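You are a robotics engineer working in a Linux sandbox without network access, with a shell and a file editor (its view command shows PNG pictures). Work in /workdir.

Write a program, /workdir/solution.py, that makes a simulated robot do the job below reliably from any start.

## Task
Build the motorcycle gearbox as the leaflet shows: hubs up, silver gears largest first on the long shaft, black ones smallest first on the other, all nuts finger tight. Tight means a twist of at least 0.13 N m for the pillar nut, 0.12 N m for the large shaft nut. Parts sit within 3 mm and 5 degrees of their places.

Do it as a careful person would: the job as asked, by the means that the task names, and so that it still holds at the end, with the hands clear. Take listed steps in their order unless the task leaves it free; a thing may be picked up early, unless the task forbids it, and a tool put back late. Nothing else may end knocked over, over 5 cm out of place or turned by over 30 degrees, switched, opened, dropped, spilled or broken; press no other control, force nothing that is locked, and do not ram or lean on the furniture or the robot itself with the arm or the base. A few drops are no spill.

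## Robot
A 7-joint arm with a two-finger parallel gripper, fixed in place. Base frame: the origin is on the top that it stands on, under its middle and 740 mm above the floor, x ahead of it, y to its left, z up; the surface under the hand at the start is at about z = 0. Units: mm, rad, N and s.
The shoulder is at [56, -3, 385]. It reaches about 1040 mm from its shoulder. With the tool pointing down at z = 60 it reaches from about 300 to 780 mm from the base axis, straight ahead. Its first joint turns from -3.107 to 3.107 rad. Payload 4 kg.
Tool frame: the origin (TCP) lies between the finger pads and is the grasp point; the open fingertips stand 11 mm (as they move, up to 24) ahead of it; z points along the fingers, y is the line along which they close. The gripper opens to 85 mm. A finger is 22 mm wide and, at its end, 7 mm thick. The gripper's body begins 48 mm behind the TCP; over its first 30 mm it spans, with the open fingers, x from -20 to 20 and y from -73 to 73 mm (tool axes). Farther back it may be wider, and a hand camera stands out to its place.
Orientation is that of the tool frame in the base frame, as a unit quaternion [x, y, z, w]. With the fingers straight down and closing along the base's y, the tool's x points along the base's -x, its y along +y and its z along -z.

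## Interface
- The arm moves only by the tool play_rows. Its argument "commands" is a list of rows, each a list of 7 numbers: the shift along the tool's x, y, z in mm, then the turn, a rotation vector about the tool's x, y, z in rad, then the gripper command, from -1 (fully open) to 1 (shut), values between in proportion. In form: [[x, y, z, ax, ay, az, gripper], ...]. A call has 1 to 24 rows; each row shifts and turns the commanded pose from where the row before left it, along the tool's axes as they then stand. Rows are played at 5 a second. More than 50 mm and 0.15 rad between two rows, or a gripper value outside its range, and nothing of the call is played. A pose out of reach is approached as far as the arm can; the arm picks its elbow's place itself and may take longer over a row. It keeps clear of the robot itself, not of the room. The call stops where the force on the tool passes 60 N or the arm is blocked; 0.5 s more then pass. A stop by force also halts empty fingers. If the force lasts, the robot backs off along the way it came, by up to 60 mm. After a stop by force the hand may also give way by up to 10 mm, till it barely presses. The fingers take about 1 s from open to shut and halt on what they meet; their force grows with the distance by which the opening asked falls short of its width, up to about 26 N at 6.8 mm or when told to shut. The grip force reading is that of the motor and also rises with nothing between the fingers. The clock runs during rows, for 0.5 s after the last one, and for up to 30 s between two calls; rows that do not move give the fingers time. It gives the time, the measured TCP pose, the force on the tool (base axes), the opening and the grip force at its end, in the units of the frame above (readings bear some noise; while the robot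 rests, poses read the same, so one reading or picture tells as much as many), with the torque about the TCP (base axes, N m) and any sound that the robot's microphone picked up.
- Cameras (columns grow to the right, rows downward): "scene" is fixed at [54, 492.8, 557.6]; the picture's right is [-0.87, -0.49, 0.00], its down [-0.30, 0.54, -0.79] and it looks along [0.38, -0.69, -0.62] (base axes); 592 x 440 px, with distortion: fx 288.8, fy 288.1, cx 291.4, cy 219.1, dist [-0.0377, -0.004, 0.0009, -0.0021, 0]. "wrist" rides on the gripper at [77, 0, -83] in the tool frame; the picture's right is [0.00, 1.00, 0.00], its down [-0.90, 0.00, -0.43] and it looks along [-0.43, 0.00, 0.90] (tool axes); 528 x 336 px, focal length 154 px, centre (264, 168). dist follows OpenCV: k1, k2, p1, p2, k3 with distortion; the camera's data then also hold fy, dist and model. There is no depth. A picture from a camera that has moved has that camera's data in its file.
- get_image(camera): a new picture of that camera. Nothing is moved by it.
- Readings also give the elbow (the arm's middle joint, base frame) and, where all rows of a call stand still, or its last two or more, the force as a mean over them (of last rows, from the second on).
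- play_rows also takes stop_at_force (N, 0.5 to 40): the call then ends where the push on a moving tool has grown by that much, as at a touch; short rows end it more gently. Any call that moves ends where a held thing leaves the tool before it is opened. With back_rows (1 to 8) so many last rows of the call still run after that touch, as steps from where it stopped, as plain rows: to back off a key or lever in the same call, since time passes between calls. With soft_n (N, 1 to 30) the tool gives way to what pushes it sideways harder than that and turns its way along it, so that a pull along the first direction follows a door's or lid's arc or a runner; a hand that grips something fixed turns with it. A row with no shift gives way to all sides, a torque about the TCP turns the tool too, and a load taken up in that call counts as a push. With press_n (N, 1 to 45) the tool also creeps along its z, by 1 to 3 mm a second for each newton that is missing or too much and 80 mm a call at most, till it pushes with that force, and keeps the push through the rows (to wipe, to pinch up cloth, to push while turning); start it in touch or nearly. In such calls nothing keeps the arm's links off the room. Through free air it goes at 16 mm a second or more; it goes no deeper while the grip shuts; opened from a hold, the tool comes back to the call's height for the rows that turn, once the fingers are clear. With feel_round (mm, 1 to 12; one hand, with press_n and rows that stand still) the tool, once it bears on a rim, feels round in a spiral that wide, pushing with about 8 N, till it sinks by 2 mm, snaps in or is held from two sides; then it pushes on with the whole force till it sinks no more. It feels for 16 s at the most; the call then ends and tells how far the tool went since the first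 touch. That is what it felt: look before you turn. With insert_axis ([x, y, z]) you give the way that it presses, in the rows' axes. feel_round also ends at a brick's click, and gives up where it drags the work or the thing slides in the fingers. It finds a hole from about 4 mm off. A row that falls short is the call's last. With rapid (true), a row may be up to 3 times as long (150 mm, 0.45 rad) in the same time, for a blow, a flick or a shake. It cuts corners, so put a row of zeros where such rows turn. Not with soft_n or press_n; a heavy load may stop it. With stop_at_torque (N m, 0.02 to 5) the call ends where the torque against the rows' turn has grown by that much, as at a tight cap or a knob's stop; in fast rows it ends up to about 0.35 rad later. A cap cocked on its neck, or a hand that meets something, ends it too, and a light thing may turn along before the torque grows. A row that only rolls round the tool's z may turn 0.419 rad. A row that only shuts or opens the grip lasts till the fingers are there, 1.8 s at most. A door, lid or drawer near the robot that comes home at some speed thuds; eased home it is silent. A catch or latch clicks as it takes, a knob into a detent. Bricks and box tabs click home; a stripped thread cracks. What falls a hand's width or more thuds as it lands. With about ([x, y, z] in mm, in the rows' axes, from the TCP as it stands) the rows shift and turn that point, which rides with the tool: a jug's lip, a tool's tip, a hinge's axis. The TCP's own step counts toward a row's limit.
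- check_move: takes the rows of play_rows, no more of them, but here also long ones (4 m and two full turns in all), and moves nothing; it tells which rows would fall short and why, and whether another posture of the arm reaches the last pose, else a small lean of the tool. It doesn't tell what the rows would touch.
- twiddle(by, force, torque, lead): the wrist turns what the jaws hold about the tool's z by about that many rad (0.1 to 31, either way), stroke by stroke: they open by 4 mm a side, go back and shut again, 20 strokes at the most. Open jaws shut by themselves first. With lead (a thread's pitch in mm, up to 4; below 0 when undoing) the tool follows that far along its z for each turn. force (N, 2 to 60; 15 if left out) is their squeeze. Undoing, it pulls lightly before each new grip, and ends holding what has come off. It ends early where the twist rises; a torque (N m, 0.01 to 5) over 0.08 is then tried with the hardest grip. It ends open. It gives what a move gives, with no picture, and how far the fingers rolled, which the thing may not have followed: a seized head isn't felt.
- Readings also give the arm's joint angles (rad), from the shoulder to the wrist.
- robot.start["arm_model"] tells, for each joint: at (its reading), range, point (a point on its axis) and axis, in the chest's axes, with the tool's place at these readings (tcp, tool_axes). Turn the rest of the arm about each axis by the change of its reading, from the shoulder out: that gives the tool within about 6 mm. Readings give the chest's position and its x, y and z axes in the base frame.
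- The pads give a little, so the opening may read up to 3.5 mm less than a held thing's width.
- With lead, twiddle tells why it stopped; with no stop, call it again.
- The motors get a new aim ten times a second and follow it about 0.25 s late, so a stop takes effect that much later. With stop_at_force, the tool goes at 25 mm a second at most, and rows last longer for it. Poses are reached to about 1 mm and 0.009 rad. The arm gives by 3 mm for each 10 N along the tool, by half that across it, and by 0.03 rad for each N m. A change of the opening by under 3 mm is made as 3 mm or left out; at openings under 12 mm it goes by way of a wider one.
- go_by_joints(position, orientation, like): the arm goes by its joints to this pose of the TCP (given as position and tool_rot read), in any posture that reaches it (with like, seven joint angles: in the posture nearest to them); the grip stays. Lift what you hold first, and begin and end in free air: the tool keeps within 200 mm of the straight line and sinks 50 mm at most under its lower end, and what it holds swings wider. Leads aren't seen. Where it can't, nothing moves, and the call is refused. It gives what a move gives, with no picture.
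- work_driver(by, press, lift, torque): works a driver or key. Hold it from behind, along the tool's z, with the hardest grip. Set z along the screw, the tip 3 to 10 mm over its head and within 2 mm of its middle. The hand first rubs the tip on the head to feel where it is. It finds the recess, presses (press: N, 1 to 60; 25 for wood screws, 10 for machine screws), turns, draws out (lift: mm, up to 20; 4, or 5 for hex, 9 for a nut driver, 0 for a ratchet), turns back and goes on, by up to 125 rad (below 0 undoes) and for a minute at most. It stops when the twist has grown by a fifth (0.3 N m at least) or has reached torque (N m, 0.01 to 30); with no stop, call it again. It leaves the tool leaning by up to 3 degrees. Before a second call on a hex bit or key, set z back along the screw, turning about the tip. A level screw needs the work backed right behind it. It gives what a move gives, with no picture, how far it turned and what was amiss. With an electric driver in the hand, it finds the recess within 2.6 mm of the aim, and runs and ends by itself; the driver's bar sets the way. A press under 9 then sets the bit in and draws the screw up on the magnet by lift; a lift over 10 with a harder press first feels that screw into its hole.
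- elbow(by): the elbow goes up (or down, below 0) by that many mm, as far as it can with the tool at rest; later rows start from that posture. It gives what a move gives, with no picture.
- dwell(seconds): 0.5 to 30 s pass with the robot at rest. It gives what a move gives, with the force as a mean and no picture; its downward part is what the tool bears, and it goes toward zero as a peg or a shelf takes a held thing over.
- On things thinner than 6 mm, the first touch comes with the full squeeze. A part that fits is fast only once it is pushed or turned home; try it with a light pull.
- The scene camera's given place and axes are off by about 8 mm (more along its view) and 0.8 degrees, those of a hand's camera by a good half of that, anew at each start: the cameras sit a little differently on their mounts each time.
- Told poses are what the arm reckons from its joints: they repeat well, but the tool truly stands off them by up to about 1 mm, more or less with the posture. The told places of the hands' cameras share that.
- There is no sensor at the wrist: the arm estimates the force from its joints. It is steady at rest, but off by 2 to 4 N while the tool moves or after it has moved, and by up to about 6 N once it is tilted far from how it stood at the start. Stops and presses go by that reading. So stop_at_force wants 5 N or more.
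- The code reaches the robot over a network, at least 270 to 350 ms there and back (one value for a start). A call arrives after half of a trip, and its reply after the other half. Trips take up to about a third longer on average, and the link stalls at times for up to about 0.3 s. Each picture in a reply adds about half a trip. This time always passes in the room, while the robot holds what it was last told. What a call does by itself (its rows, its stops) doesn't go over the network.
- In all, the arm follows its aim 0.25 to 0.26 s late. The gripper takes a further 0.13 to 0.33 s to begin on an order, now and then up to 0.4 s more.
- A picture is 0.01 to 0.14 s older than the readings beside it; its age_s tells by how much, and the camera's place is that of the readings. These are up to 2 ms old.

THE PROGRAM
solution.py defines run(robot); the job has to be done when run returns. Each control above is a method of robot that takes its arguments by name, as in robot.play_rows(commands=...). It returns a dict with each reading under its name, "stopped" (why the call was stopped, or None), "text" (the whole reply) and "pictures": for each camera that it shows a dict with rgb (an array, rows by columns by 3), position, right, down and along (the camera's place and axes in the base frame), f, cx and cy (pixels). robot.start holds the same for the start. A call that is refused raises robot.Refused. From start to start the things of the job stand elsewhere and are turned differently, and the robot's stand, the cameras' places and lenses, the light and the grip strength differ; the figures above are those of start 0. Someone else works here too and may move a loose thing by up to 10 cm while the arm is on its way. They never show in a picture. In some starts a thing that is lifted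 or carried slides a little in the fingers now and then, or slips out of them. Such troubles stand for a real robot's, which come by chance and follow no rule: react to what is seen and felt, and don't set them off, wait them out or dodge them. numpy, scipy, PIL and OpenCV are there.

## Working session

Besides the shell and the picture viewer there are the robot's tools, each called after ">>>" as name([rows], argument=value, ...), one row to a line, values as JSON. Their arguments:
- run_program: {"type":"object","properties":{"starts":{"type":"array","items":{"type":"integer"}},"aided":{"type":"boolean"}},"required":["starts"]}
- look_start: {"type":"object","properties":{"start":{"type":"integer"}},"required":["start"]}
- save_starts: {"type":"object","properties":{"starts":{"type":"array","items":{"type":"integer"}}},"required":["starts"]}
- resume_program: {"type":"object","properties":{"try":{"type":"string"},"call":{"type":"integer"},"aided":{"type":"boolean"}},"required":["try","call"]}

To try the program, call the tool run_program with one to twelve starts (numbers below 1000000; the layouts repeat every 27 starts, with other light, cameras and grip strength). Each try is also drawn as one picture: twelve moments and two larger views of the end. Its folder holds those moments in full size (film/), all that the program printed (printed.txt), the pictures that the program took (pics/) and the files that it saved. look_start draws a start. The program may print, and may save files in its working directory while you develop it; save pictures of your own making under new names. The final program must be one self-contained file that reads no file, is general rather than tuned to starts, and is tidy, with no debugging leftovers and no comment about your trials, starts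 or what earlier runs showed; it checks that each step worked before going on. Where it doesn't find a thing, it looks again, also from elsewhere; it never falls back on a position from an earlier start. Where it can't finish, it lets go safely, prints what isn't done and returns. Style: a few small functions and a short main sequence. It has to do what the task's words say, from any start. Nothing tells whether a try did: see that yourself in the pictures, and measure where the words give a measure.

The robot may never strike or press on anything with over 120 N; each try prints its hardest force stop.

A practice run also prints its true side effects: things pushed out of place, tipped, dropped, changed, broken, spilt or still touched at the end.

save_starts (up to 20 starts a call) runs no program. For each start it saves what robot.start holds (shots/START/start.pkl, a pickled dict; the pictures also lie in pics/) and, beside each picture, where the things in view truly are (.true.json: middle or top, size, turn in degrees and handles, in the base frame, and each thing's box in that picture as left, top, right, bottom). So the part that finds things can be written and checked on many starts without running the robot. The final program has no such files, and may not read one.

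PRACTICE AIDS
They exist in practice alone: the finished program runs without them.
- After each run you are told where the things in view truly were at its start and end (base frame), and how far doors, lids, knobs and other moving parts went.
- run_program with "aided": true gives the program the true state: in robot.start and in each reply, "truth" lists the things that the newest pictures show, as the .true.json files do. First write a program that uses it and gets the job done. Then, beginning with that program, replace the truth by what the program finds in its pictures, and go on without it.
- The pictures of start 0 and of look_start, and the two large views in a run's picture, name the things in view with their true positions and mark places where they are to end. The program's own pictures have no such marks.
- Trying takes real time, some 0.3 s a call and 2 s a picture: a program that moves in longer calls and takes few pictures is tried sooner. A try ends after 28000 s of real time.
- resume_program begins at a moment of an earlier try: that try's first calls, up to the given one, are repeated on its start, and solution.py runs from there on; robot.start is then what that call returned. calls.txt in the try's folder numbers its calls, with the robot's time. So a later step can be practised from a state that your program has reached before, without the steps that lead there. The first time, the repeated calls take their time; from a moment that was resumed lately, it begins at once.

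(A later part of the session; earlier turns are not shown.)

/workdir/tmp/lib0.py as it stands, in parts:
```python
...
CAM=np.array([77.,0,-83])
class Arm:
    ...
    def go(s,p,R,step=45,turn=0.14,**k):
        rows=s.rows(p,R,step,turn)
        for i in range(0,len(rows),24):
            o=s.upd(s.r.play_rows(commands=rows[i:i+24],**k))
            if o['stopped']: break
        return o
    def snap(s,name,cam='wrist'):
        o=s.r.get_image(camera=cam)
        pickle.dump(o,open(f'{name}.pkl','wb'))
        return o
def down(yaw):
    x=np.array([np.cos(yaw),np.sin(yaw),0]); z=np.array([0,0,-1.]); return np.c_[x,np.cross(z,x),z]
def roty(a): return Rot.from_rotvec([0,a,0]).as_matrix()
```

View /workdir/runs/004_start13/film.png

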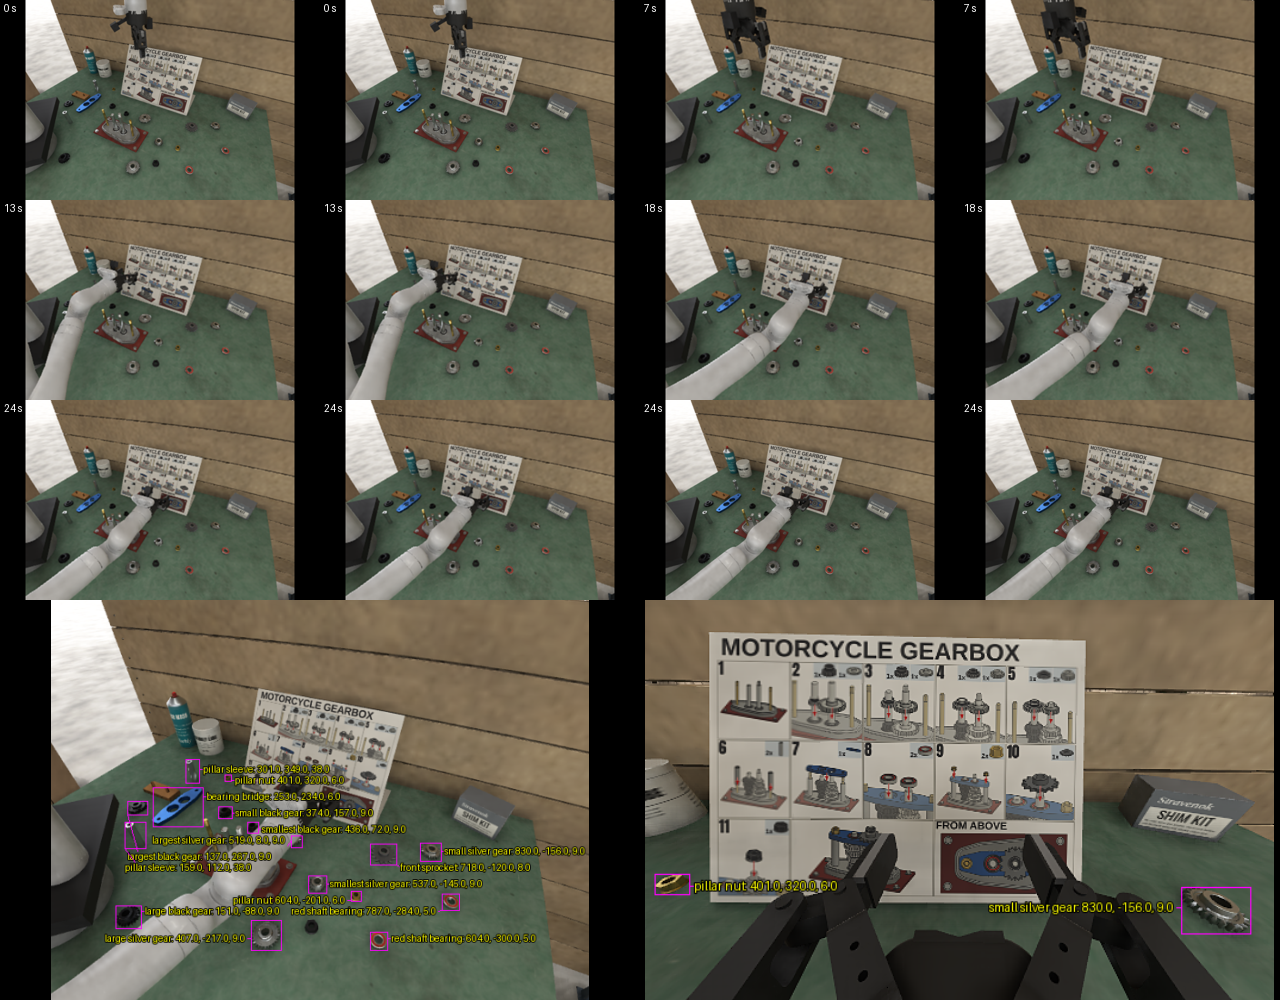

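```bash
cd /workdir; python3 - <<'E'
import cv2,numpy as np
ims=[cv2.imread(f'runs/004_start13/pics/{n}_wrist.png') for n in ('009','011','013','016')]
big=[cv2.resize(i[10:260,100:430],None,fx=2.8,fy=2.8,interpolation=cv2.INTER_LANCZOS4) for i in ims]
cv2.imwrite('tmp/a.png',np.vstack([np.hstack(big[:2]),np.hstack(big[2:])]))
E
```

```text
(no output)
```

View /workdir/tmp/a.png

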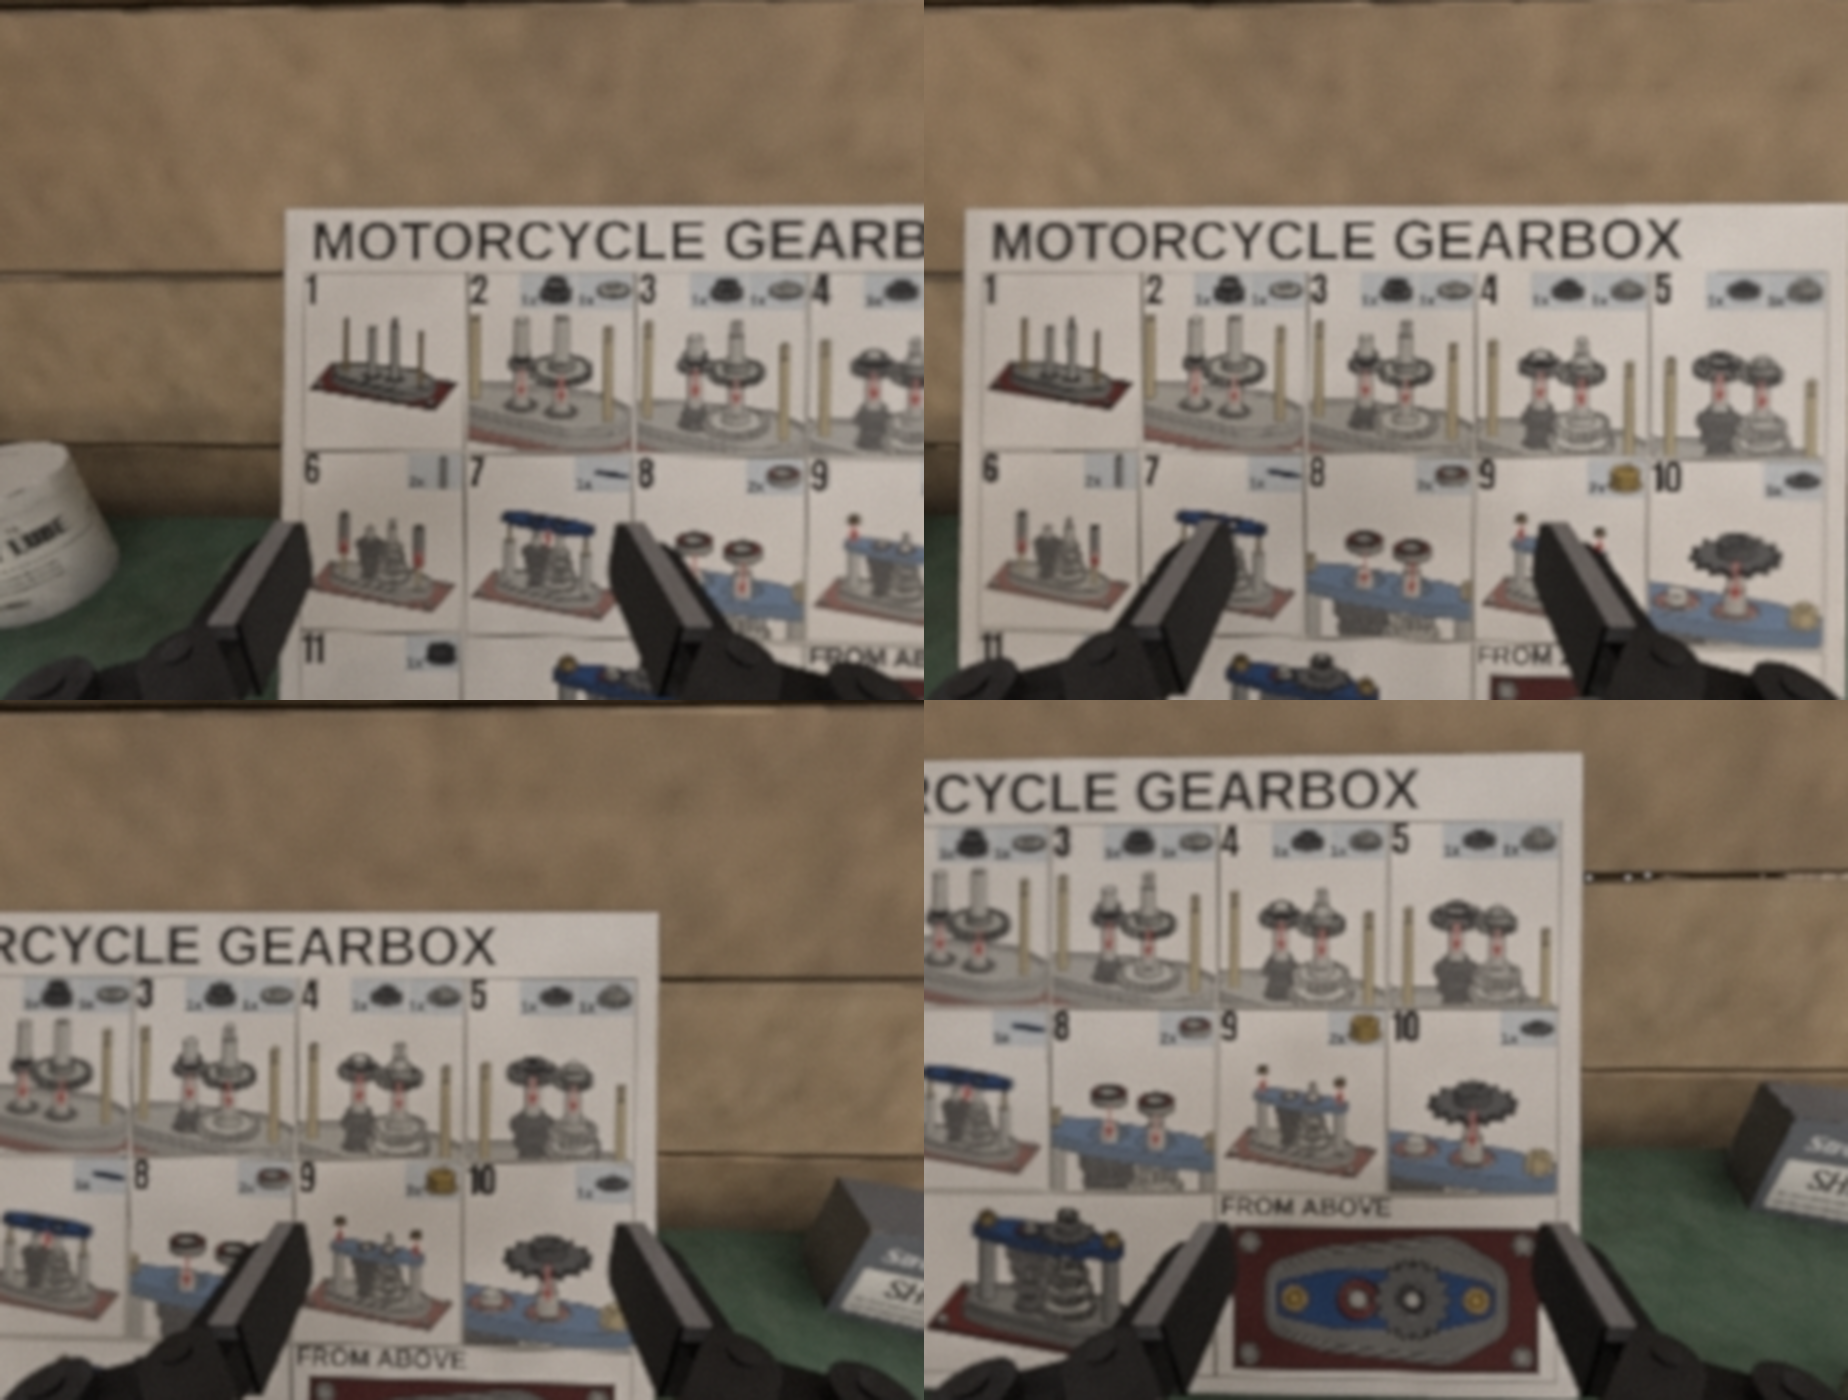

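```bash
cd /workdir; cat tmp/lib0.py > solution.py; cat >> solution.py <<'E'
def run(robot):
    a=Arm(robot)
    B=np.array([368,-57,0.])
    k=0
    def shot(p,R,name):
        o=a.go(p,R)
        if o['stopped']: print(o['text'])
        a.snap(name); print(name,a.p,a.last['joint angles'],a.last["joints allow a turn about the tool's z of"])
    a.go([400,0,330],down(np.pi))
    print(a.last['pictures'].keys(), a.last['truth'])
    for yaw in (180,135,90,45,0,-45):
        R=down(np.radians(yaw))
        for h,off in ((250,-50),(165,-10)):
            shot(B+[0,0,h]+R@[off,0,0],R,f'b{k}'); k+=1
    a.go(B+[0,0,200],down(0))
    # side views
    for yaw,t in ((45,0.6),(135,0.6)):
        R=down(np.radians(yaw))@roty(-t)
        c=B+[0,0,80]-190*(R@[-0.43,0,0.9])
        shot(c-R@CAM,R,f'b{k}'); k+=1
    a.go(B+[0,0,220],down(np.pi))
    for n,(x,y) in dict(ls=(407,-217),xs=(537,-145),pn=(604,-201),br=(604,-300),sp=(718,-120),xl=(519,8),sb=(436,72),sn=(478,-268)).items():
        R=down(np.pi)
        a.go([a.p[0],a.p[1],180],R)
        a.go([x+40,y,180],R) if x<700 else a.go([x+20,y,180],R)
        shot([x+25,y,40],R,'p'+n)
    a.go([a.p[0],a.p[1],180],R)
E
```

```text
(no output)
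```

>>> run_program(starts=[40], aided=true)

```text
start 40: the program ran to its end; ended at 90 s after 64 calls; force stops 0; side effects: none; picture: runs/005_start40/film.png
truly, at the start (base frame, mm): largest silver gear middle [519.0, 8.0, 9.0], turned -163.0 degrees; smallest black gear middle [436.0, 72.0, 9.0], turned -43.0 degrees; large silver gear middle [407.0, -217.0, 9.0], turned 116.0 degrees; small black gear middle [374.0, 157.0, 9.0], turned -81.0 degrees; small silver gear middle [830.0, -156.0, 9.0], turned 11.0 degrees; large black gear middle [151.0, -88.0, 9.0], turned 21.0 degrees; smallest silver gear middle [537.0, -145.0, 9.0], turned -78.0 degrees; largest black gear middle [137.0, 267.0, 9.0], turned -98.0 degrees; pillar sleeve middle [159.0, 112.0, 38.0], turned -58.0 degrees; red shaft bearing middle [787.0, -284.0, 5.0], turned 1.0 degrees; pillar sleeve middle [301.0, 349.0, 38.0], turned 30.0 degrees; red shaft bearing middle [604.0, -300.0, 5.0], turned -159.0 degrees; bearing bridge middle [253.0, 234.0, 6.0], turned 42.0 degrees; front sprocket middle [718.0, -120.0, 8.0], turned -79.0 degrees; pillar nut middle [401.0, 320.0, 6.0], turned -84.0 degrees; pillar nut middle [604.0, -201.0, 6.0], turned 71.0 degrees
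truly, at the end (base frame, mm): largest silver gear middle [519.0, 8.0, 9.0], turned -163.0 degrees; smallest black gear middle [436.0, 72.0, 9.0], turned -43.0 degrees; large silver gear middle [407.0, -217.0, 9.0], turned 116.0 degrees; small black gear middle [374.0, 157.0, 9.0], turned -81.0 degrees; small silver gear middle [830.0, -156.0, 9.0], turned 11.0 degrees; large black gear middle [151.0, -88.0, 9.0], turned 21.0 degrees; smallest silver gear middle [537.0, -145.0, 9.0], turned -78.0 degrees; largest black gear middle [137.0, 267.0, 9.0], turned -98.0 degrees; pillar sleeve middle [159.0, 112.0, 38.0], turned -58.0 degrees; red shaft bearing middle [787.0, -284.0, 5.0], turned 1.0 degrees; pillar sleeve middle [301.0, 349.0, 38.0], turned 30.0 degrees; red shaft bearing middle [604.0, -300.0, 5.0], turned -159.0 degrees; bearing bridge middle [253.0, 234.0, 6.0], turned 42.0 degrees; front sprocket middle [718.0, -120.0, 8.0], turned -79.0 degrees; pillar nut middle [401.0, 320.0, 6.0], turned -84.0 degrees; pillar nut middle [604.0, -201.0, 6.0], turned 71.0 degrees
, 6.0], 'size': [168.0, 45.0, 12.0], 'yaw': 42.0, 'tilt': 0, 'foot_top_z': [0.0, 12.0]}, {'name': 'front sprocket', 'centre': [718.0, -120.0, 8.0], 'size': [63.0, 62.0, 16.0], 'yaw': -79.0, 'tilt': 0, 'foot_top_z': [0.0, 16.0]}, {'name': 'pillar nut', 'centre': [401.0, 320.0, 6.0], 'size': [21.0, 21.0, 11.0], 'yaw': -84.0, 'tilt': 0, 'foot_top_z': [0.0, 11.0]}, {'name': 'pillar nut', 'centre': [604.0, -201.0, 6.0], 'size': [21.0, 21.0, 11.0], 'yaw': 71.0, 'tilt': 0, 'foot_top_z': [0.0, 11.0]}]
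b0 [417.1 -57.3 249.3] [0.138, 0.349, 0.386, 2.028, -0.18, 0.799, -2.787] [1.396, -6.283]
b1 [378.5 -56.9 164.6] [0.051, 0.48, 0.304, 2.243, -0.316, 0.457, -2.635] [1.396, -6.283]
b2 [404.2 -92.  250.7] [0.517, 0.483, 1.079, 2.061, -0.546, 0.913, -3.063] [0.698, -6.283]
b3 [374.6 -64.5 163.7] [0.529, 0.679, 1.052, 2.269, -0.942, 0.74, -2.723] [0.524, -6.283]
b4 [ 367.5 -106.6  251.4] [0.597, 1.168, 1.95, 2.15, -1.026, 1.639, -3.065] [0.175, -6.283]
b5 [368.9 -67.2 164.3] [0.675, 1.349, 1.808, 2.293, -1.253, 1.595, -3.065] [0.0, -6.283]
b6 [358.4 -73.9 186. ] [0.525, 1.623, 2.169, 2.299, -1.194, 2.049, -3.061] [0.0, -6.283]
b7 [357.4 -74.3 186. ] [0.524, 1.62, 2.168, 2.3, -1.19, 2.047, -3.054] [0.0, -6.283]
b8 [356.4 -75.1 186.3] [0.522, 1.62, 2.169, 2.302, -1.189, 2.047, -3.06] [0.0, -6.283]
b9 [355.5 -75.2 186. ] [0.52, 1.62, 2.169, 2.306, -1.187, 2.046, -3.063] [0.0, -6.283]
b10 [354.3 -75.3 185.8] [0.518, 1.618, 2.169, 2.307, -1.185, 2.044, -3.06] [0.0, -6.283]
b11 [354.4 -75.2 185.9] [0.515, 1.614, 2.169, 2.314, -1.187, 2.046, -3.06] [0.0, -6.283]
b12 [353.7 -75.6 187.1] [0.513, 1.613, 2.173, 2.316, -1.182, 2.044, -3.063] [0.0, -6.283]
b13 [342.  -48.7 168.6] [0.805, 1.784, 2.344, 2.529, -1.234, 1.95, -2.759] [0.349, -5.934]
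pls [ 432.8 -216.4   41.4] [0.26, 1.599, 1.527, 1.948, -1.616, 1.538, -1.456] [1.571, -4.538]
pxs [ 562.6 -143.3   40.2] [0.393, 1.613, 1.555, 1.606, -1.616, 1.559, -1.925] [1.047, -5.061]
ppn [ 628.9 -200.4   40.2] [0.202, 1.606, 1.557, 1.26, -1.604, 1.546, -2.082] [0.873, -5.236]
pbr [ 629.7 -300.9   39.2] [-0.028, 1.604, 1.557, 1.047, -1.593, 1.538, -2.065] [0.873, -5.061]
psp [ 743.2 -120.5   39.5] [0.14, 1.602, 1.557, 0.703, -1.581, 1.539, -2.581] [0.349, -5.585]
pxl [544.6   6.5  40.9] [0.731, 1.562, 1.491, 1.745, -1.571, 1.492, -2.131] [0.873, -5.236]
psb [461.5  72.6  40.9] [0.981, 1.574, 1.497, 2.023, -1.607, 1.506, -2.098] [0.873, -5.236]
psn [ 504.2 -268.    39.8] [0.129, 1.524, 1.438, 1.634, -1.541, 1.429, -1.639] [1.396, -4.712]
```

```bash
cd /workdir; cat > tmp/show.py <<'E'
import sys,pickle,cv2,numpy as np
def load(f):
    o=pickle.load(open(f,'rb')); return o
def grid(ims,n):
    ims=list(ims)
    while len(ims)%n: ims.append(np.zeros_like(ims[0]))
    return np.vstack([np.hstack(ims[i:i+n]) for i in range(0,len(ims),n)])
E
python3 - <<'E'
import sys; sys.path.insert(0,'tmp')
from show import *
D='runs/005_start40/'
ims=[cv2.resize(load(D+n+'.pkl')['pictures']['wrist']['rgb'][20:280,110:420,::-1],None,fx=3,fy=3,interpolation=cv2.INTER_CUBIC) for n in ('b1','b3','b5','b13')]
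cv2.imwrite('tmp/a.png',grid(ims,2))
ims=[cv2.resize(load(D+'p'+n+'.pkl')['pictures']['wrist']['rgb'][95:225,199:329,::-1],None,fx=3.5,fy=3.5,interpolation=cv2.INTER_CUBIC) for n in 'ls xs pn br sp xl sb sn'.split()]
cv2.imwrite('tmp/b.png',grid(ims,4))
print(load(D+'psn.pkl')['truth'])
print(load(D+'b1.pkl')['truth'])
E
```

```text
[{'name': 'largest silver gear', 'centre': [519.0, 8.0, 9.0], 'size': [64.0, 63.0, 18.0], 'yaw': -163.0, 'tilt': 0, 'foot_top_z': [0.0, 18.0]}, {'name': 'smallest black gear', 'centre': [436.0, 72.0, 9.0], 'size': [28.0, 28.0, 18.0], 'yaw': -43.0, 'tilt': 0, 'foot_top_z': [0.0, 18.0]}, {'name': 'large silver gear', 'centre': [407.0, -217.0, 9.0], 'size': [56.0, 55.0, 18.0], 'yaw': 116.0, 'tilt': 0, 'foot_top_z': [0.0, 18.0]}, {'name': 'small black gear', 'centre': [374.0, 157.0, 9.0], 'size': [36.0, 36.0, 18.0], 'yaw': -81.0, 'tilt': 0, 'foot_top_z': [0.0, 18.0]}, {'name': 'small silver gear', 'centre': [830.0, -156.0, 9.0], 'size': [48.0, 47.0, 18.0], 'yaw': 11.0, 'tilt': 0, 'foot_top_z': [0.0, 18.0]}, {'name': 'large black gear', 'centre': [151.0, -88.0, 9.0], 'size': [44.0, 44.0, 18.0], 'yaw': 21.0, 'tilt': 0, 'foot_top_z': [0.0, 18.0]}, {'name': 'smallest silver gear', 'centre': [537.0, -145.0, 9.0], 'size': [40.0, 39.0, 18.0], 'yaw': -78.0, 'tilt': 0, 'foot_top_z': [0.0, 18.0]}, {'name': 'largest black gear', 'centre': [137.0, 267.0, 9.0], 'size': [52.0, 52.0, 18.0], 'yaw': -98.0, 'tilt': 0, 'foot_top_z': [0.0, 18.0]}, {'name': 'pillar sleeve', 'centre': [159.0, 112.0, 38.0], 'size': [19.0, 19.0, 76.0], 'yaw': -58.0, 'tilt': 0, 'foot_top_z': [0.0, 76.0]}, {'name': 'red shaft bearing', 'centre': [787.0, -284.0, 5.0], 'size': [32.0, 32.0, 9.0], 'yaw': 1.0, 'tilt': 0, 'foot_top_z': [0.0, 9.0]}, {'name': 'pillar sleeve', 'centre': [301.0, 349.0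, 38.0], 'size': [19.0, 19.0, 76.0], 'yaw': 30.0, 'tilt': 0, 'foot_top_z': [0.0, 76.0]}, {'name': 'red shaft bearing', 'centre': [604.0, -300.0, 5.0], 'size': [32.0, 32.0, 9.0], 'yaw': -159.0, 'tilt': 0, 'foot_top_z': [0.0, 9.0]}, {'name': 'bearing bridge', 'centre': [253.0, 234.0, 6.0], 'size': [168.0, 45.0, 12.0], 'yaw': 42.0, 'tilt': 0, 'foot_top_z': [0.0, 12.0]}, {'name': 'front sprocket', 'centre': [718.0, -120.0, 8.0], 'size': [63.0, 62.0, 16.0], 'yaw': -79.0, 'tilt': 0, 'foot_top_z': [0.0, 16.0]}, {'name': 'pillar nut', 'centre': [401.0, 320.0, 6.0], 'size': [21.0, 21.0, 11.0], 'yaw': -84.0, 'tilt': 0, 'foot_top_z': [0.0, 11.0]}, {'name': 'pillar nut', 'centre': [604.0, -201.0, 6.0], 'size': [21.0, 21.0, 11.0], 'yaw': 71.0, 'tilt': 0, 'foot_top_z': [0.0, 11.0]}]
[{'name': 'largest silver gear', 'centre': [519.0, 8.0, 9.0], 'size': [64.0, 63.0, 18.0], 'yaw': -163.0, 'tilt': 0, 'foot_top_z': [0.0, 18.0]}, {'name': 'smallest black gear', 'centre': [436.0, 72.0, 9.0], 'size': [28.0, 28.0, 18.0], 'yaw': -43.0, 'tilt': 0, 'foot_top_z': [0.0, 18.0]}, {'name': 'large silver gear', 'centre': [407.0, -217.0, 9.0], 'size': [56.0, 55.0, 18.0], 'yaw': 116.0, 'tilt': 0, 'foot_top_z': [0.0, 18.0]}, {'name': 'small black gear', 'centre': [374.0, 157.0, 9.0], 'size': [36.0, 36.0, 18.0], 'yaw': -81.0, 'tilt': 0, 'foot_top_z': [0.0, 18.0]}, {'name': 'small silver gear', 'centre': [830.0, -156.0, 9.0], 'size': [48.0, 47.0, 18.0], 'yaw': 11.0, 'tilt': 0, 'foot_top_z': [0.0, 18.0]}, {'name': 'large black gear', 'centre': [151.0, -88.0, 9.0], 'size': [44.0, 44.0, 18.0], 'yaw': 21.0, 'tilt': 0, 'foot_top_z': [0.0, 18.0]}, {'name': 'smallest silver gear', 'centre': [537.0, -145.0, 9.0], 'size': [40.0, 39.0, 18.0], 'yaw': -78.0, 'tilt': 0, 'foot_top_z': [0.0, 18.0]}, {'name': 'largest black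 gear', 'centre': [137.0, 267.0, 9.0], 'size': [52.0, 52.0, 18.0], 'yaw': -98.0, 'tilt': 0, 'foot_top_z': [0.0, 18.0]}, {'name': 'pillar sleeve', 'centre': [159.0, 112.0, 38.0], 'size': [19.0, 19.0, 76.0], 'yaw': -58.0, 'tilt': 0, 'foot_top_z': [0.0, 76.0]}, {'name': 'red shaft bearing', 'centre': [787.0, -284.0, 5.0], 'size': [32.0, 32.0, 9.0], 'yaw': 1.0, 'tilt': 0, 'foot_top_z': [0.0, 9.0]}, {'name': 'pillar sleeve', 'centre': [301.0, 349.0, 38.0], 'size': [19.0, 19.0, 76.0], 'yaw': 30.0, 'tilt': 0, 'foot_top_z': [0.0, 76.0]}, {'name': 'red shaft bearing', 'centre': [604.0, -300.0, 5.0], 'size': [32.0, 32.0, 9.0], 'yaw': -159.0, 'tilt': 0, 'foot_top_z': [0.0, 9.0]}, {'name': 'bearing bridge', 'centre': [253.0, 234.0, 6.0], 'size': [168.0, 45.0, 12.0], 'yaw': 42.0, 'tilt': 0, 'foot_top_z': [0.0, 12.0]}, {'name': 'front sprocket', 'centre': [718.0, -120.0, 8.0], 'size': [63.0, 62.0, 16.0], 'yaw': -79.0, 'tilt': 0, 'foot_top_z': [0.0, 16.0]}, {'name': 'pillar nut', 'centre': [401.0, 320.0, 6.0], 'size': [21.0, 21.0, 11.0], 'yaw': -84.0, 'tilt': 0, 'foot_top_z': [0.0, 11.0]}, {'name': 'pillar nut', 'centre': [604.0, -201.0, 6.0], 'size': [21.0, 21.0, 11.0], 'yaw': 71.0, 'tilt': 0, 'foot_top_z': [0.0, 11.0]}]
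```

View /workdir/tmp/a.png

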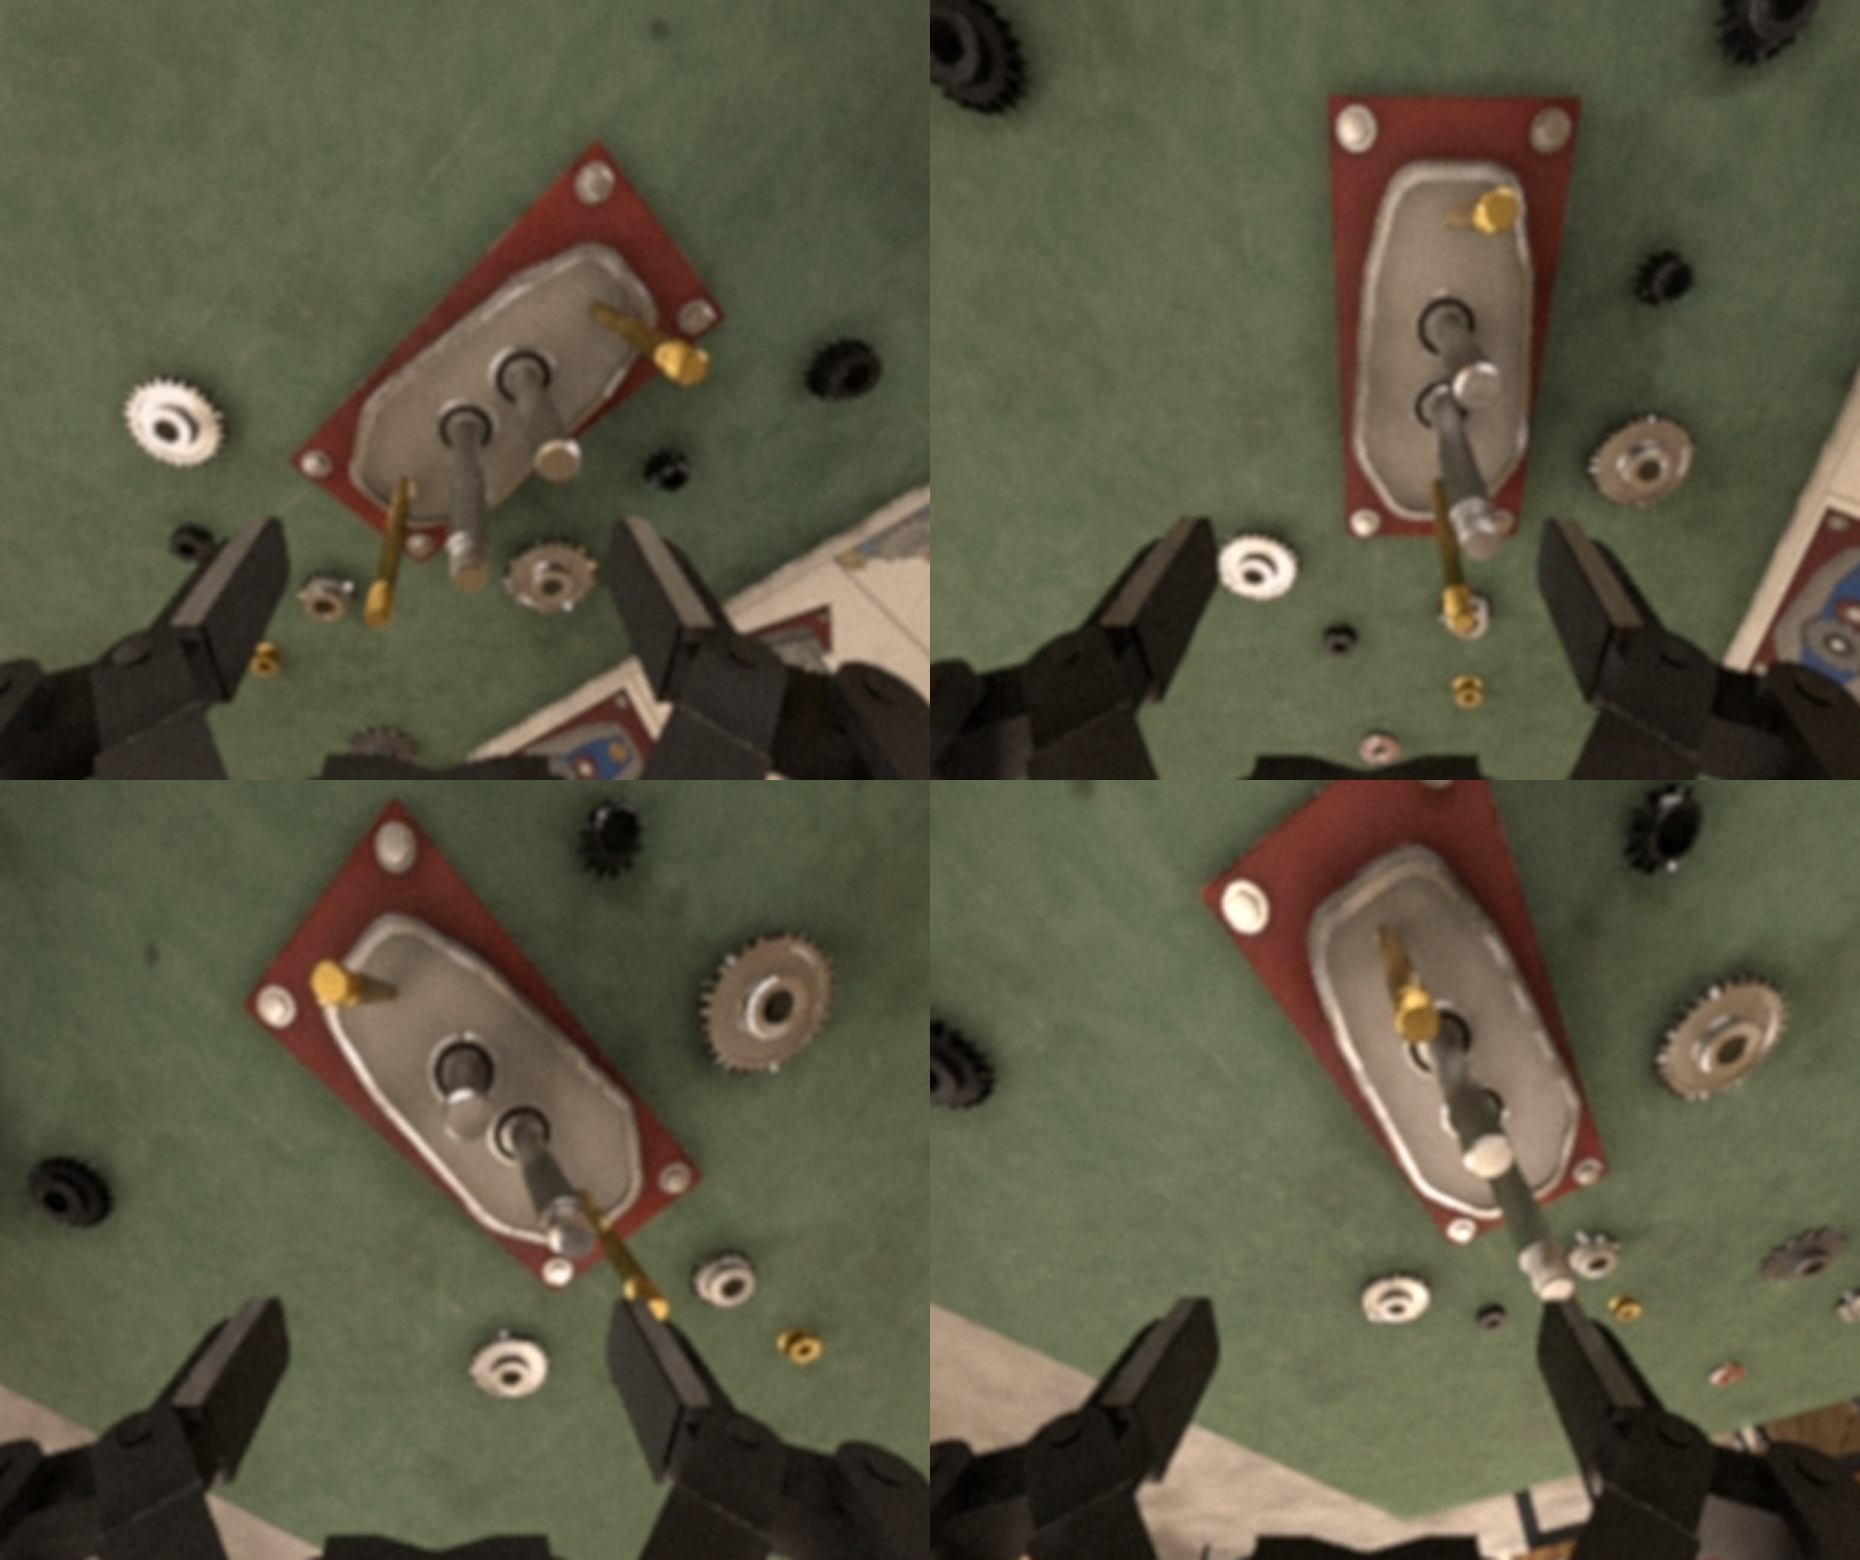

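View /workdir/tmp/b.png

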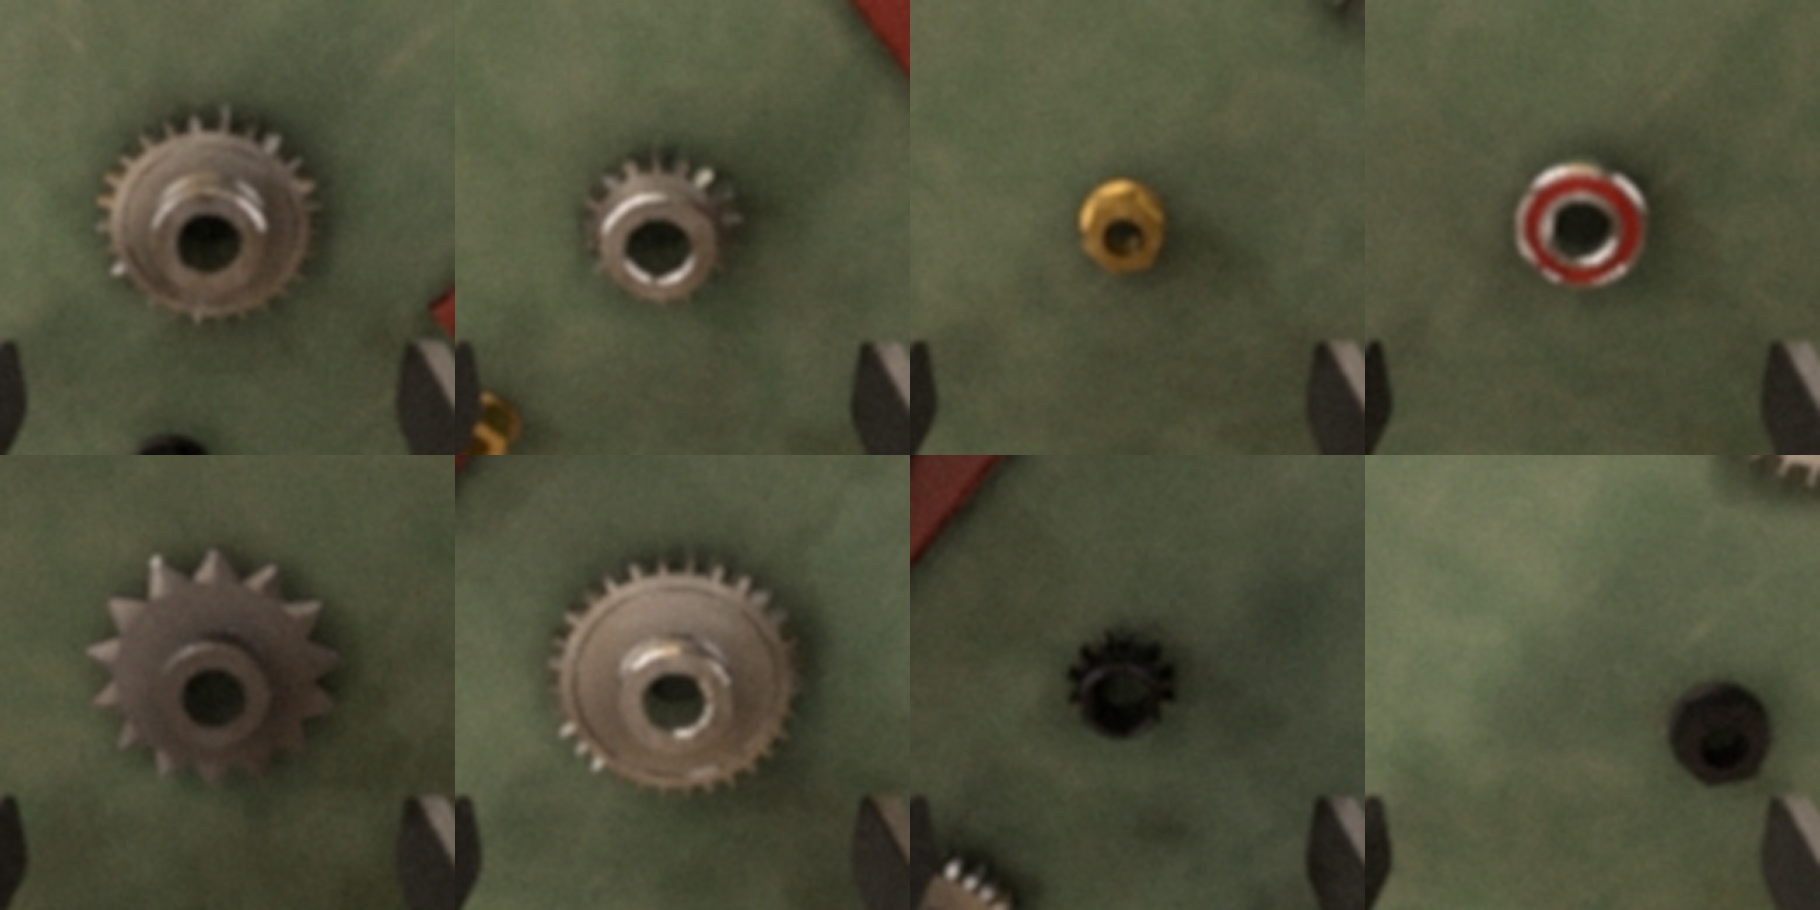

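```bash
cd /workdir; cat > tmp/kin.py <<'E'
import numpy as np
from scipy.spatial.transform import Rotation as Rot
class Kin:
    def __init__(s,start):
        m=start['arm_model']; s.q0=np.array(m['at']); s.lim=np.array(m['range']); s.pt=np.array(m['point'])+start['chest position']
        s.ax=np.array(m['axis']); s.ax/=np.linalg.norm(s.ax,axis=1)[:,None]; s.tcp=np.array(m['tcp'])+start['chest position']; s.R0=np.array(m['tool_axes']).T
    def fk(s,q):
        R=np.eye(3);t=np.zeros(3);P=[];A=[]
        for i in range(7):
            P.append(R@s.pt[i]+t);A.append(R@s.ax[i])
            Ri=Rot.from_rotvec(s.ax[i]*(q[i]-s.q0[i])).as_matrix()
            t=t+R@(s.pt[i]-Ri@s.pt[i]);R=R@Ri
        return R@s.tcp+t,R@s.R0,np.array(P),np.array(A)
E
python3 - <<'E'
import sys; sys.path.insert(0,'tmp')
from kin import *; from geo import *
import glob
np.set_printoptions(precision=2,suppress=True,linewidth=200)
for s in (0,13,5):
    d=pickle.load(open(f'shots/{s}/start.pkl','rb')); K=Kin(d)
    p,R,P,A=K.fk(np.zeros(7)); print(p,R.ravel());print(np.c_[P,A].T); print(K.lim.T)
for f in sorted(glob.glob('runs/005_start40/*.pkl'))[::3]:
    o=pickle.load(open(f,'rb')); p,R,P,A=K.fk(o['joint angles']); print(p-o['position'], Rot.from_matrix(R.T@Rot.from_quat(o['tool_rot']).as_matrix()).as_rotvec()*1000)
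for s in range(27):
    th={}
    for c in ('scene','wrist'):
        for t in json.load(open(f'shots/{s}/pics/000_{c}.true.json'))['things']: th[(t['name'],tuple(t['centre']))]=t
    print(s,[(k[0],k[1][:2],int(np.hypot(k[1][0]-60,k[1][1]))) for k in th if not 240<np.hypot(k[1][0]-60,k[1][1])<715])
E
```

```text
[  59.97    1.27 1429.47] [-1.  0.  0. -0. -1. -0.  0. -0.  1.]
[[  59.9    59.9    59.85   59.91   59.88   59.9    59.93]
 [   0.     -5.38  -11.75   -5.34    1.03    1.2     1.32]
 [ 256.5   384.8   595.25  805.61 1014.02 1119.97 1287.47]
 [   0.      0.      0.      0.     -0.     -0.     -0.  ]
 [   0.      1.     -0.      1.     -0.      1.      0.  ]
 [   1.      0.     -1.      0.     -1.     -0.     -1.  ]]
[[-3.05 -2.2  -3.05  0.03 -3.05 -2.04 -3.05]
 [ 3.05  2.2   3.05  2.53  3.05  2.04  3.05]]
[  60.06    1.16 1429.67] [-1. -0. -0.  0. -1.  0. -0.  0.  1.]
[[  60.1    60.14   60.07   60.1    60.13   60.1    60.12]
 [  -0.1    -5.49  -11.88   -5.48    0.91    1.      1.19]
 [ 256.7   385.    595.35  805.8  1014.2  1120.17 1287.67]
 [   0.     -0.      0.     -0.      0.      0.      0.  ]
 [   0.      1.     -0.      1.      0.      1.     -0.  ]
 [   1.      0.     -1.      0.     -1.      0.     -1.  ]]
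[[-3.05 -2.2  -3.05  0.03 -3.05 -2.04 -3.05]
 [ 3.05  2.2   3.05  2.53  3.05  2.04  3.05]]
[  59.91    1.29 1429.41] [-1.  0. -0. -0. -1.  0. -0.  0.  1.]
[[  60.1    60.14   60.13   60.08   59.99   60.01   59.95]
 [  -0.1    -5.45  -11.88   -5.44    0.95    1.12    1.26]
 [ 256.5   384.8   595.21  805.55 1013.94 1119.91 1287.31]
 [   0.      0.      0.      0.      0.      0.      0.  ]
 [   0.      1.     -0.      1.     -0.      1.     -0.  ]
 [   1.      0.     -1.     -0.     -1.     -0.     -1.  ]]
[[-3.05 -2.2  -3.05  0.03 -3.05 -2.04 -3.05]
 [ 3.05  2.2   3.05  2.53  3.05  2.04  3.05]]Traceback (most recent call last):
  File "<stdin>", line 9, in <module>
KeyError: 'joint angles'
```

```bash
cd /workdir; python3 - <<'E'
import sys; sys.path.insert(0,'tmp')
from kin import *; from geo import *
import glob
np.set_printoptions(precision=2,suppress=True,linewidth=200)
o=pickle.load(open('runs/005_start40/b1.pkl','rb')); print({k:v for k,v in o.items() if k not in('truth','pictures')}); print({k:v for k,v in o['pictures']['wrist'].items() if k!='rgb'})
for s in range(27):
    th={}
    for c in ('scene','wrist'):
        for t in json.load(open(f'shots/{s}/pics/000_{c}.true.json'))['things']: th[(t['name'],tuple(t['centre']))]=t
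    print(s,[(k[0],k[1][:2],int(np.hypot(k[1][0]-60,k[1][1]))) for k in th if not 240<np.hypot(k[1][0]-60,k[1][1])<715])
# top views from scene camera
ims=[]
for s in range(27):
    p=pickle.load(open(f'shots/{s}/start.pkl','rb'))['pictures']['scene']
    X,Y=np.meshgrid(np.arange(1100,-400,-4.),np.arange(900,-700,-4.),indexing='ij')
    P=np.stack([X,Y,0*X],-1)-p['position']
    c=P@np.c_[p['right'],p['down'],p['along']]
    x=c[...,0]/c[...,2];y=c[...,1]/c[...,2];r2=x*x+y*y;k=p['dist']
    f=1+k[0]*r2+k[1]*r2*r2
    u=p['cx']+p['f']*(x*f+2*k[2]*x*y+k[3]*(r2+2*x*x));v=p['cy']+p['fy']*(y*f+k[2]*(r2+2*y*y)+2*k[3]*x*y)
    u[(c[...,2]<1)|(r2>3)]=-9
    im=cv2.remap(p['rgb'][:,:,::-1],u.astype('f4'),v.astype('f4'),1)
    cv2.circle(im,(225,260),int(240/4),(0,255,255));cv2.circle(im,(225,260),int(720/4),(0,255,255));cv2.putText(im,str(s),(5,25),0,1,(0,255,255),2)
    ims.append(im)
from show import grid
cv2.imwrite('tmp/a.png',grid(ims[:15],5));cv2.imwrite('tmp/b.png',grid(ims[15:],4))
E
```

```text
{'stopped': None, 'text': 'taken', 'taken': ''}
{'position': array([302.2, -56.3, 248.8]), 'right': array([-0.,  1., -0.]), 'down': array([0.9 , 0.  , 0.43]), 'along': array([ 0.43, -0.  , -0.9 ]), 'f': 153.6, 'cx': 264.0, 'cy': 168.0, 'age_s': 0.044}
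0 [('small silver gear', (763.0, -445.0), 832), ('smallest silver gear', (774.0, -338.0), 789), ('front sprocket', (844.0, -225.0), 815)]
1 [('small silver gear', (-6.0, -164.0), 176), ('largest black gear', (191.0, 126.0), 181), ('pillar nut', (797.0, 176.0), 757)]
2 [('small silver gear', (270.0, -47.0), 215), ('red shaft bearing', (208.0, 86.0), 171), ('bearing bridge', (489.0, 655.0), 782)]
3 [('largest black gear', (229.0, 86.0), 189), ('red shaft bearing', (688.0, 487.0), 794), ('front sprocket', (575.0, 518.0), 730)]
4 [('smallest black gear', (171.0, 13.0), 111), ('large silver gear', (162.0, -216.0), 238), ('small black gear', (790.0, 210.0), 759)]
5 [('smallest black gear', (272.0, 820.0), 846), ('large black gear', (179.0, 740.0), 749), ('pillar sleeve', (395.0, 669.0), 748), ('bearing bridge', (475.0, 667.0), 785)]
6 [('small silver gear', (243.0, -97.0), 207)]
7 [('smallest black gear', (284.0, 82.0), 238), ('large silver gear', (149.0, -154.0), 177)]
8 [('large black gear', (762.0, 262.0), 749), ('bearing bridge', (784.0, 109.0), 732), ('front sprocket', (147.0, -182.0), 201)]
9 [('smallest black gear', (154.0, 143.0), 171)]
10 []
11 [('largest silver gear', (761.0, -182.0), 724), ('large silver gear', (588.0, -512.0), 735), ('small silver gear', (895.0, -247.0), 870), ('smallest silver gear', (722.0, -302.0), 727), ('pillar sleeve', (231.0, -62.0), 181), ('pillar nut', (779.0, -443.0), 844)]
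12 [('large silver gear', (776.0, 203.0), 744), ('smallest silver gear', (851.0, 227.0), 822), ('largest black gear', (182.0, 93.0), 153), ('front sprocket', (686.0, 473.0), 784), ('pillar nut', (740.0, 268.0), 730)]
13 [('small silver gear', (830.0, -156.0), 785), ('large black gear', (151.0, -88.0), 126), ('pillar sleeve', (159.0, 112.0), 149), ('red shaft bearing', (787.0, -284.0), 780)]
14 [('large silver gear', (652.0, 476.0), 759), ('smallest silver gear', (706.0, 320.0), 720), ('largest black gear', (259.0, 126.0), 235), ('front sprocket', (806.0, 451.0), 871), ('pillar nut', (792.0, 173.0), 752)]
15 [('small silver gear', (128.0, -180.0), 192)]
16 [('largest silver gear', (242.0, -147.0), 233), ('small black gear', (679.0, -384.0), 728), ('large black gear', (892.0, -486.0), 963), ('largest black gear', (987.0, -44.0), 928), ('pillar sleeve', (910.0, -191.0), 871), ('pillar sleeve', (863.0, -175.0), 821), ('bearing bridge', (716.0, -297.0), 720)]
17 [('smallest black gear', (210.0, -4.0), 150), ('large black gear', (246.0, -67.0), 197), ('red shaft bearing', (771.0, -310.0), 775)]
18 [('large silver gear', (230.0, -97.0), 195), ('small silver gear', (288.0, -19.0), 228), ('pillar sleeve', (925.0, 335.0), 927)]
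19 [('pillar nut', (164.0, -206.0), 230)]
20 [('smallest black gear', (169.0, 109.0), 154), ('large silver gear', (695.0, -368.0), 733), ('red shaft bearing', (803.0, -207.0), 771), ('front sprocket', (817.0, -12.0), 757), ('pillar nut', (226.0, -12.0), 166)]
21 [('large silver gear', (228.0, 25.0), 169)]
22 [('front sprocket', (174.0, -173.0), 207)]
23 [('smallest black gear', (689.0, 383.0), 736), ('pillar sleeve', (742.0, 260.0), 729), ('pillar sleeve', (754.0, 423.0), 812), ('bearing bridge', (789.0, 208.0), 758), ('pillar nut', (701.0, 451.0), 783)]
24 [('large silver gear', (211.0, -92.0), 176), ('large shaft nut', (131.0, -126.0), 144)]
25 [('large silver gear', (207.0, 42.0), 152)]
26 [('pillar sleeve', (238.0, 51.0), 185), ('red shaft bearing', (752.0, 247.0), 734), ('front sprocket', (861.0, 283.0), 849), ('pillar nut', (108.0, 228.0), 232), ('pillar nut', (821.0, 30.0), 761)]
```

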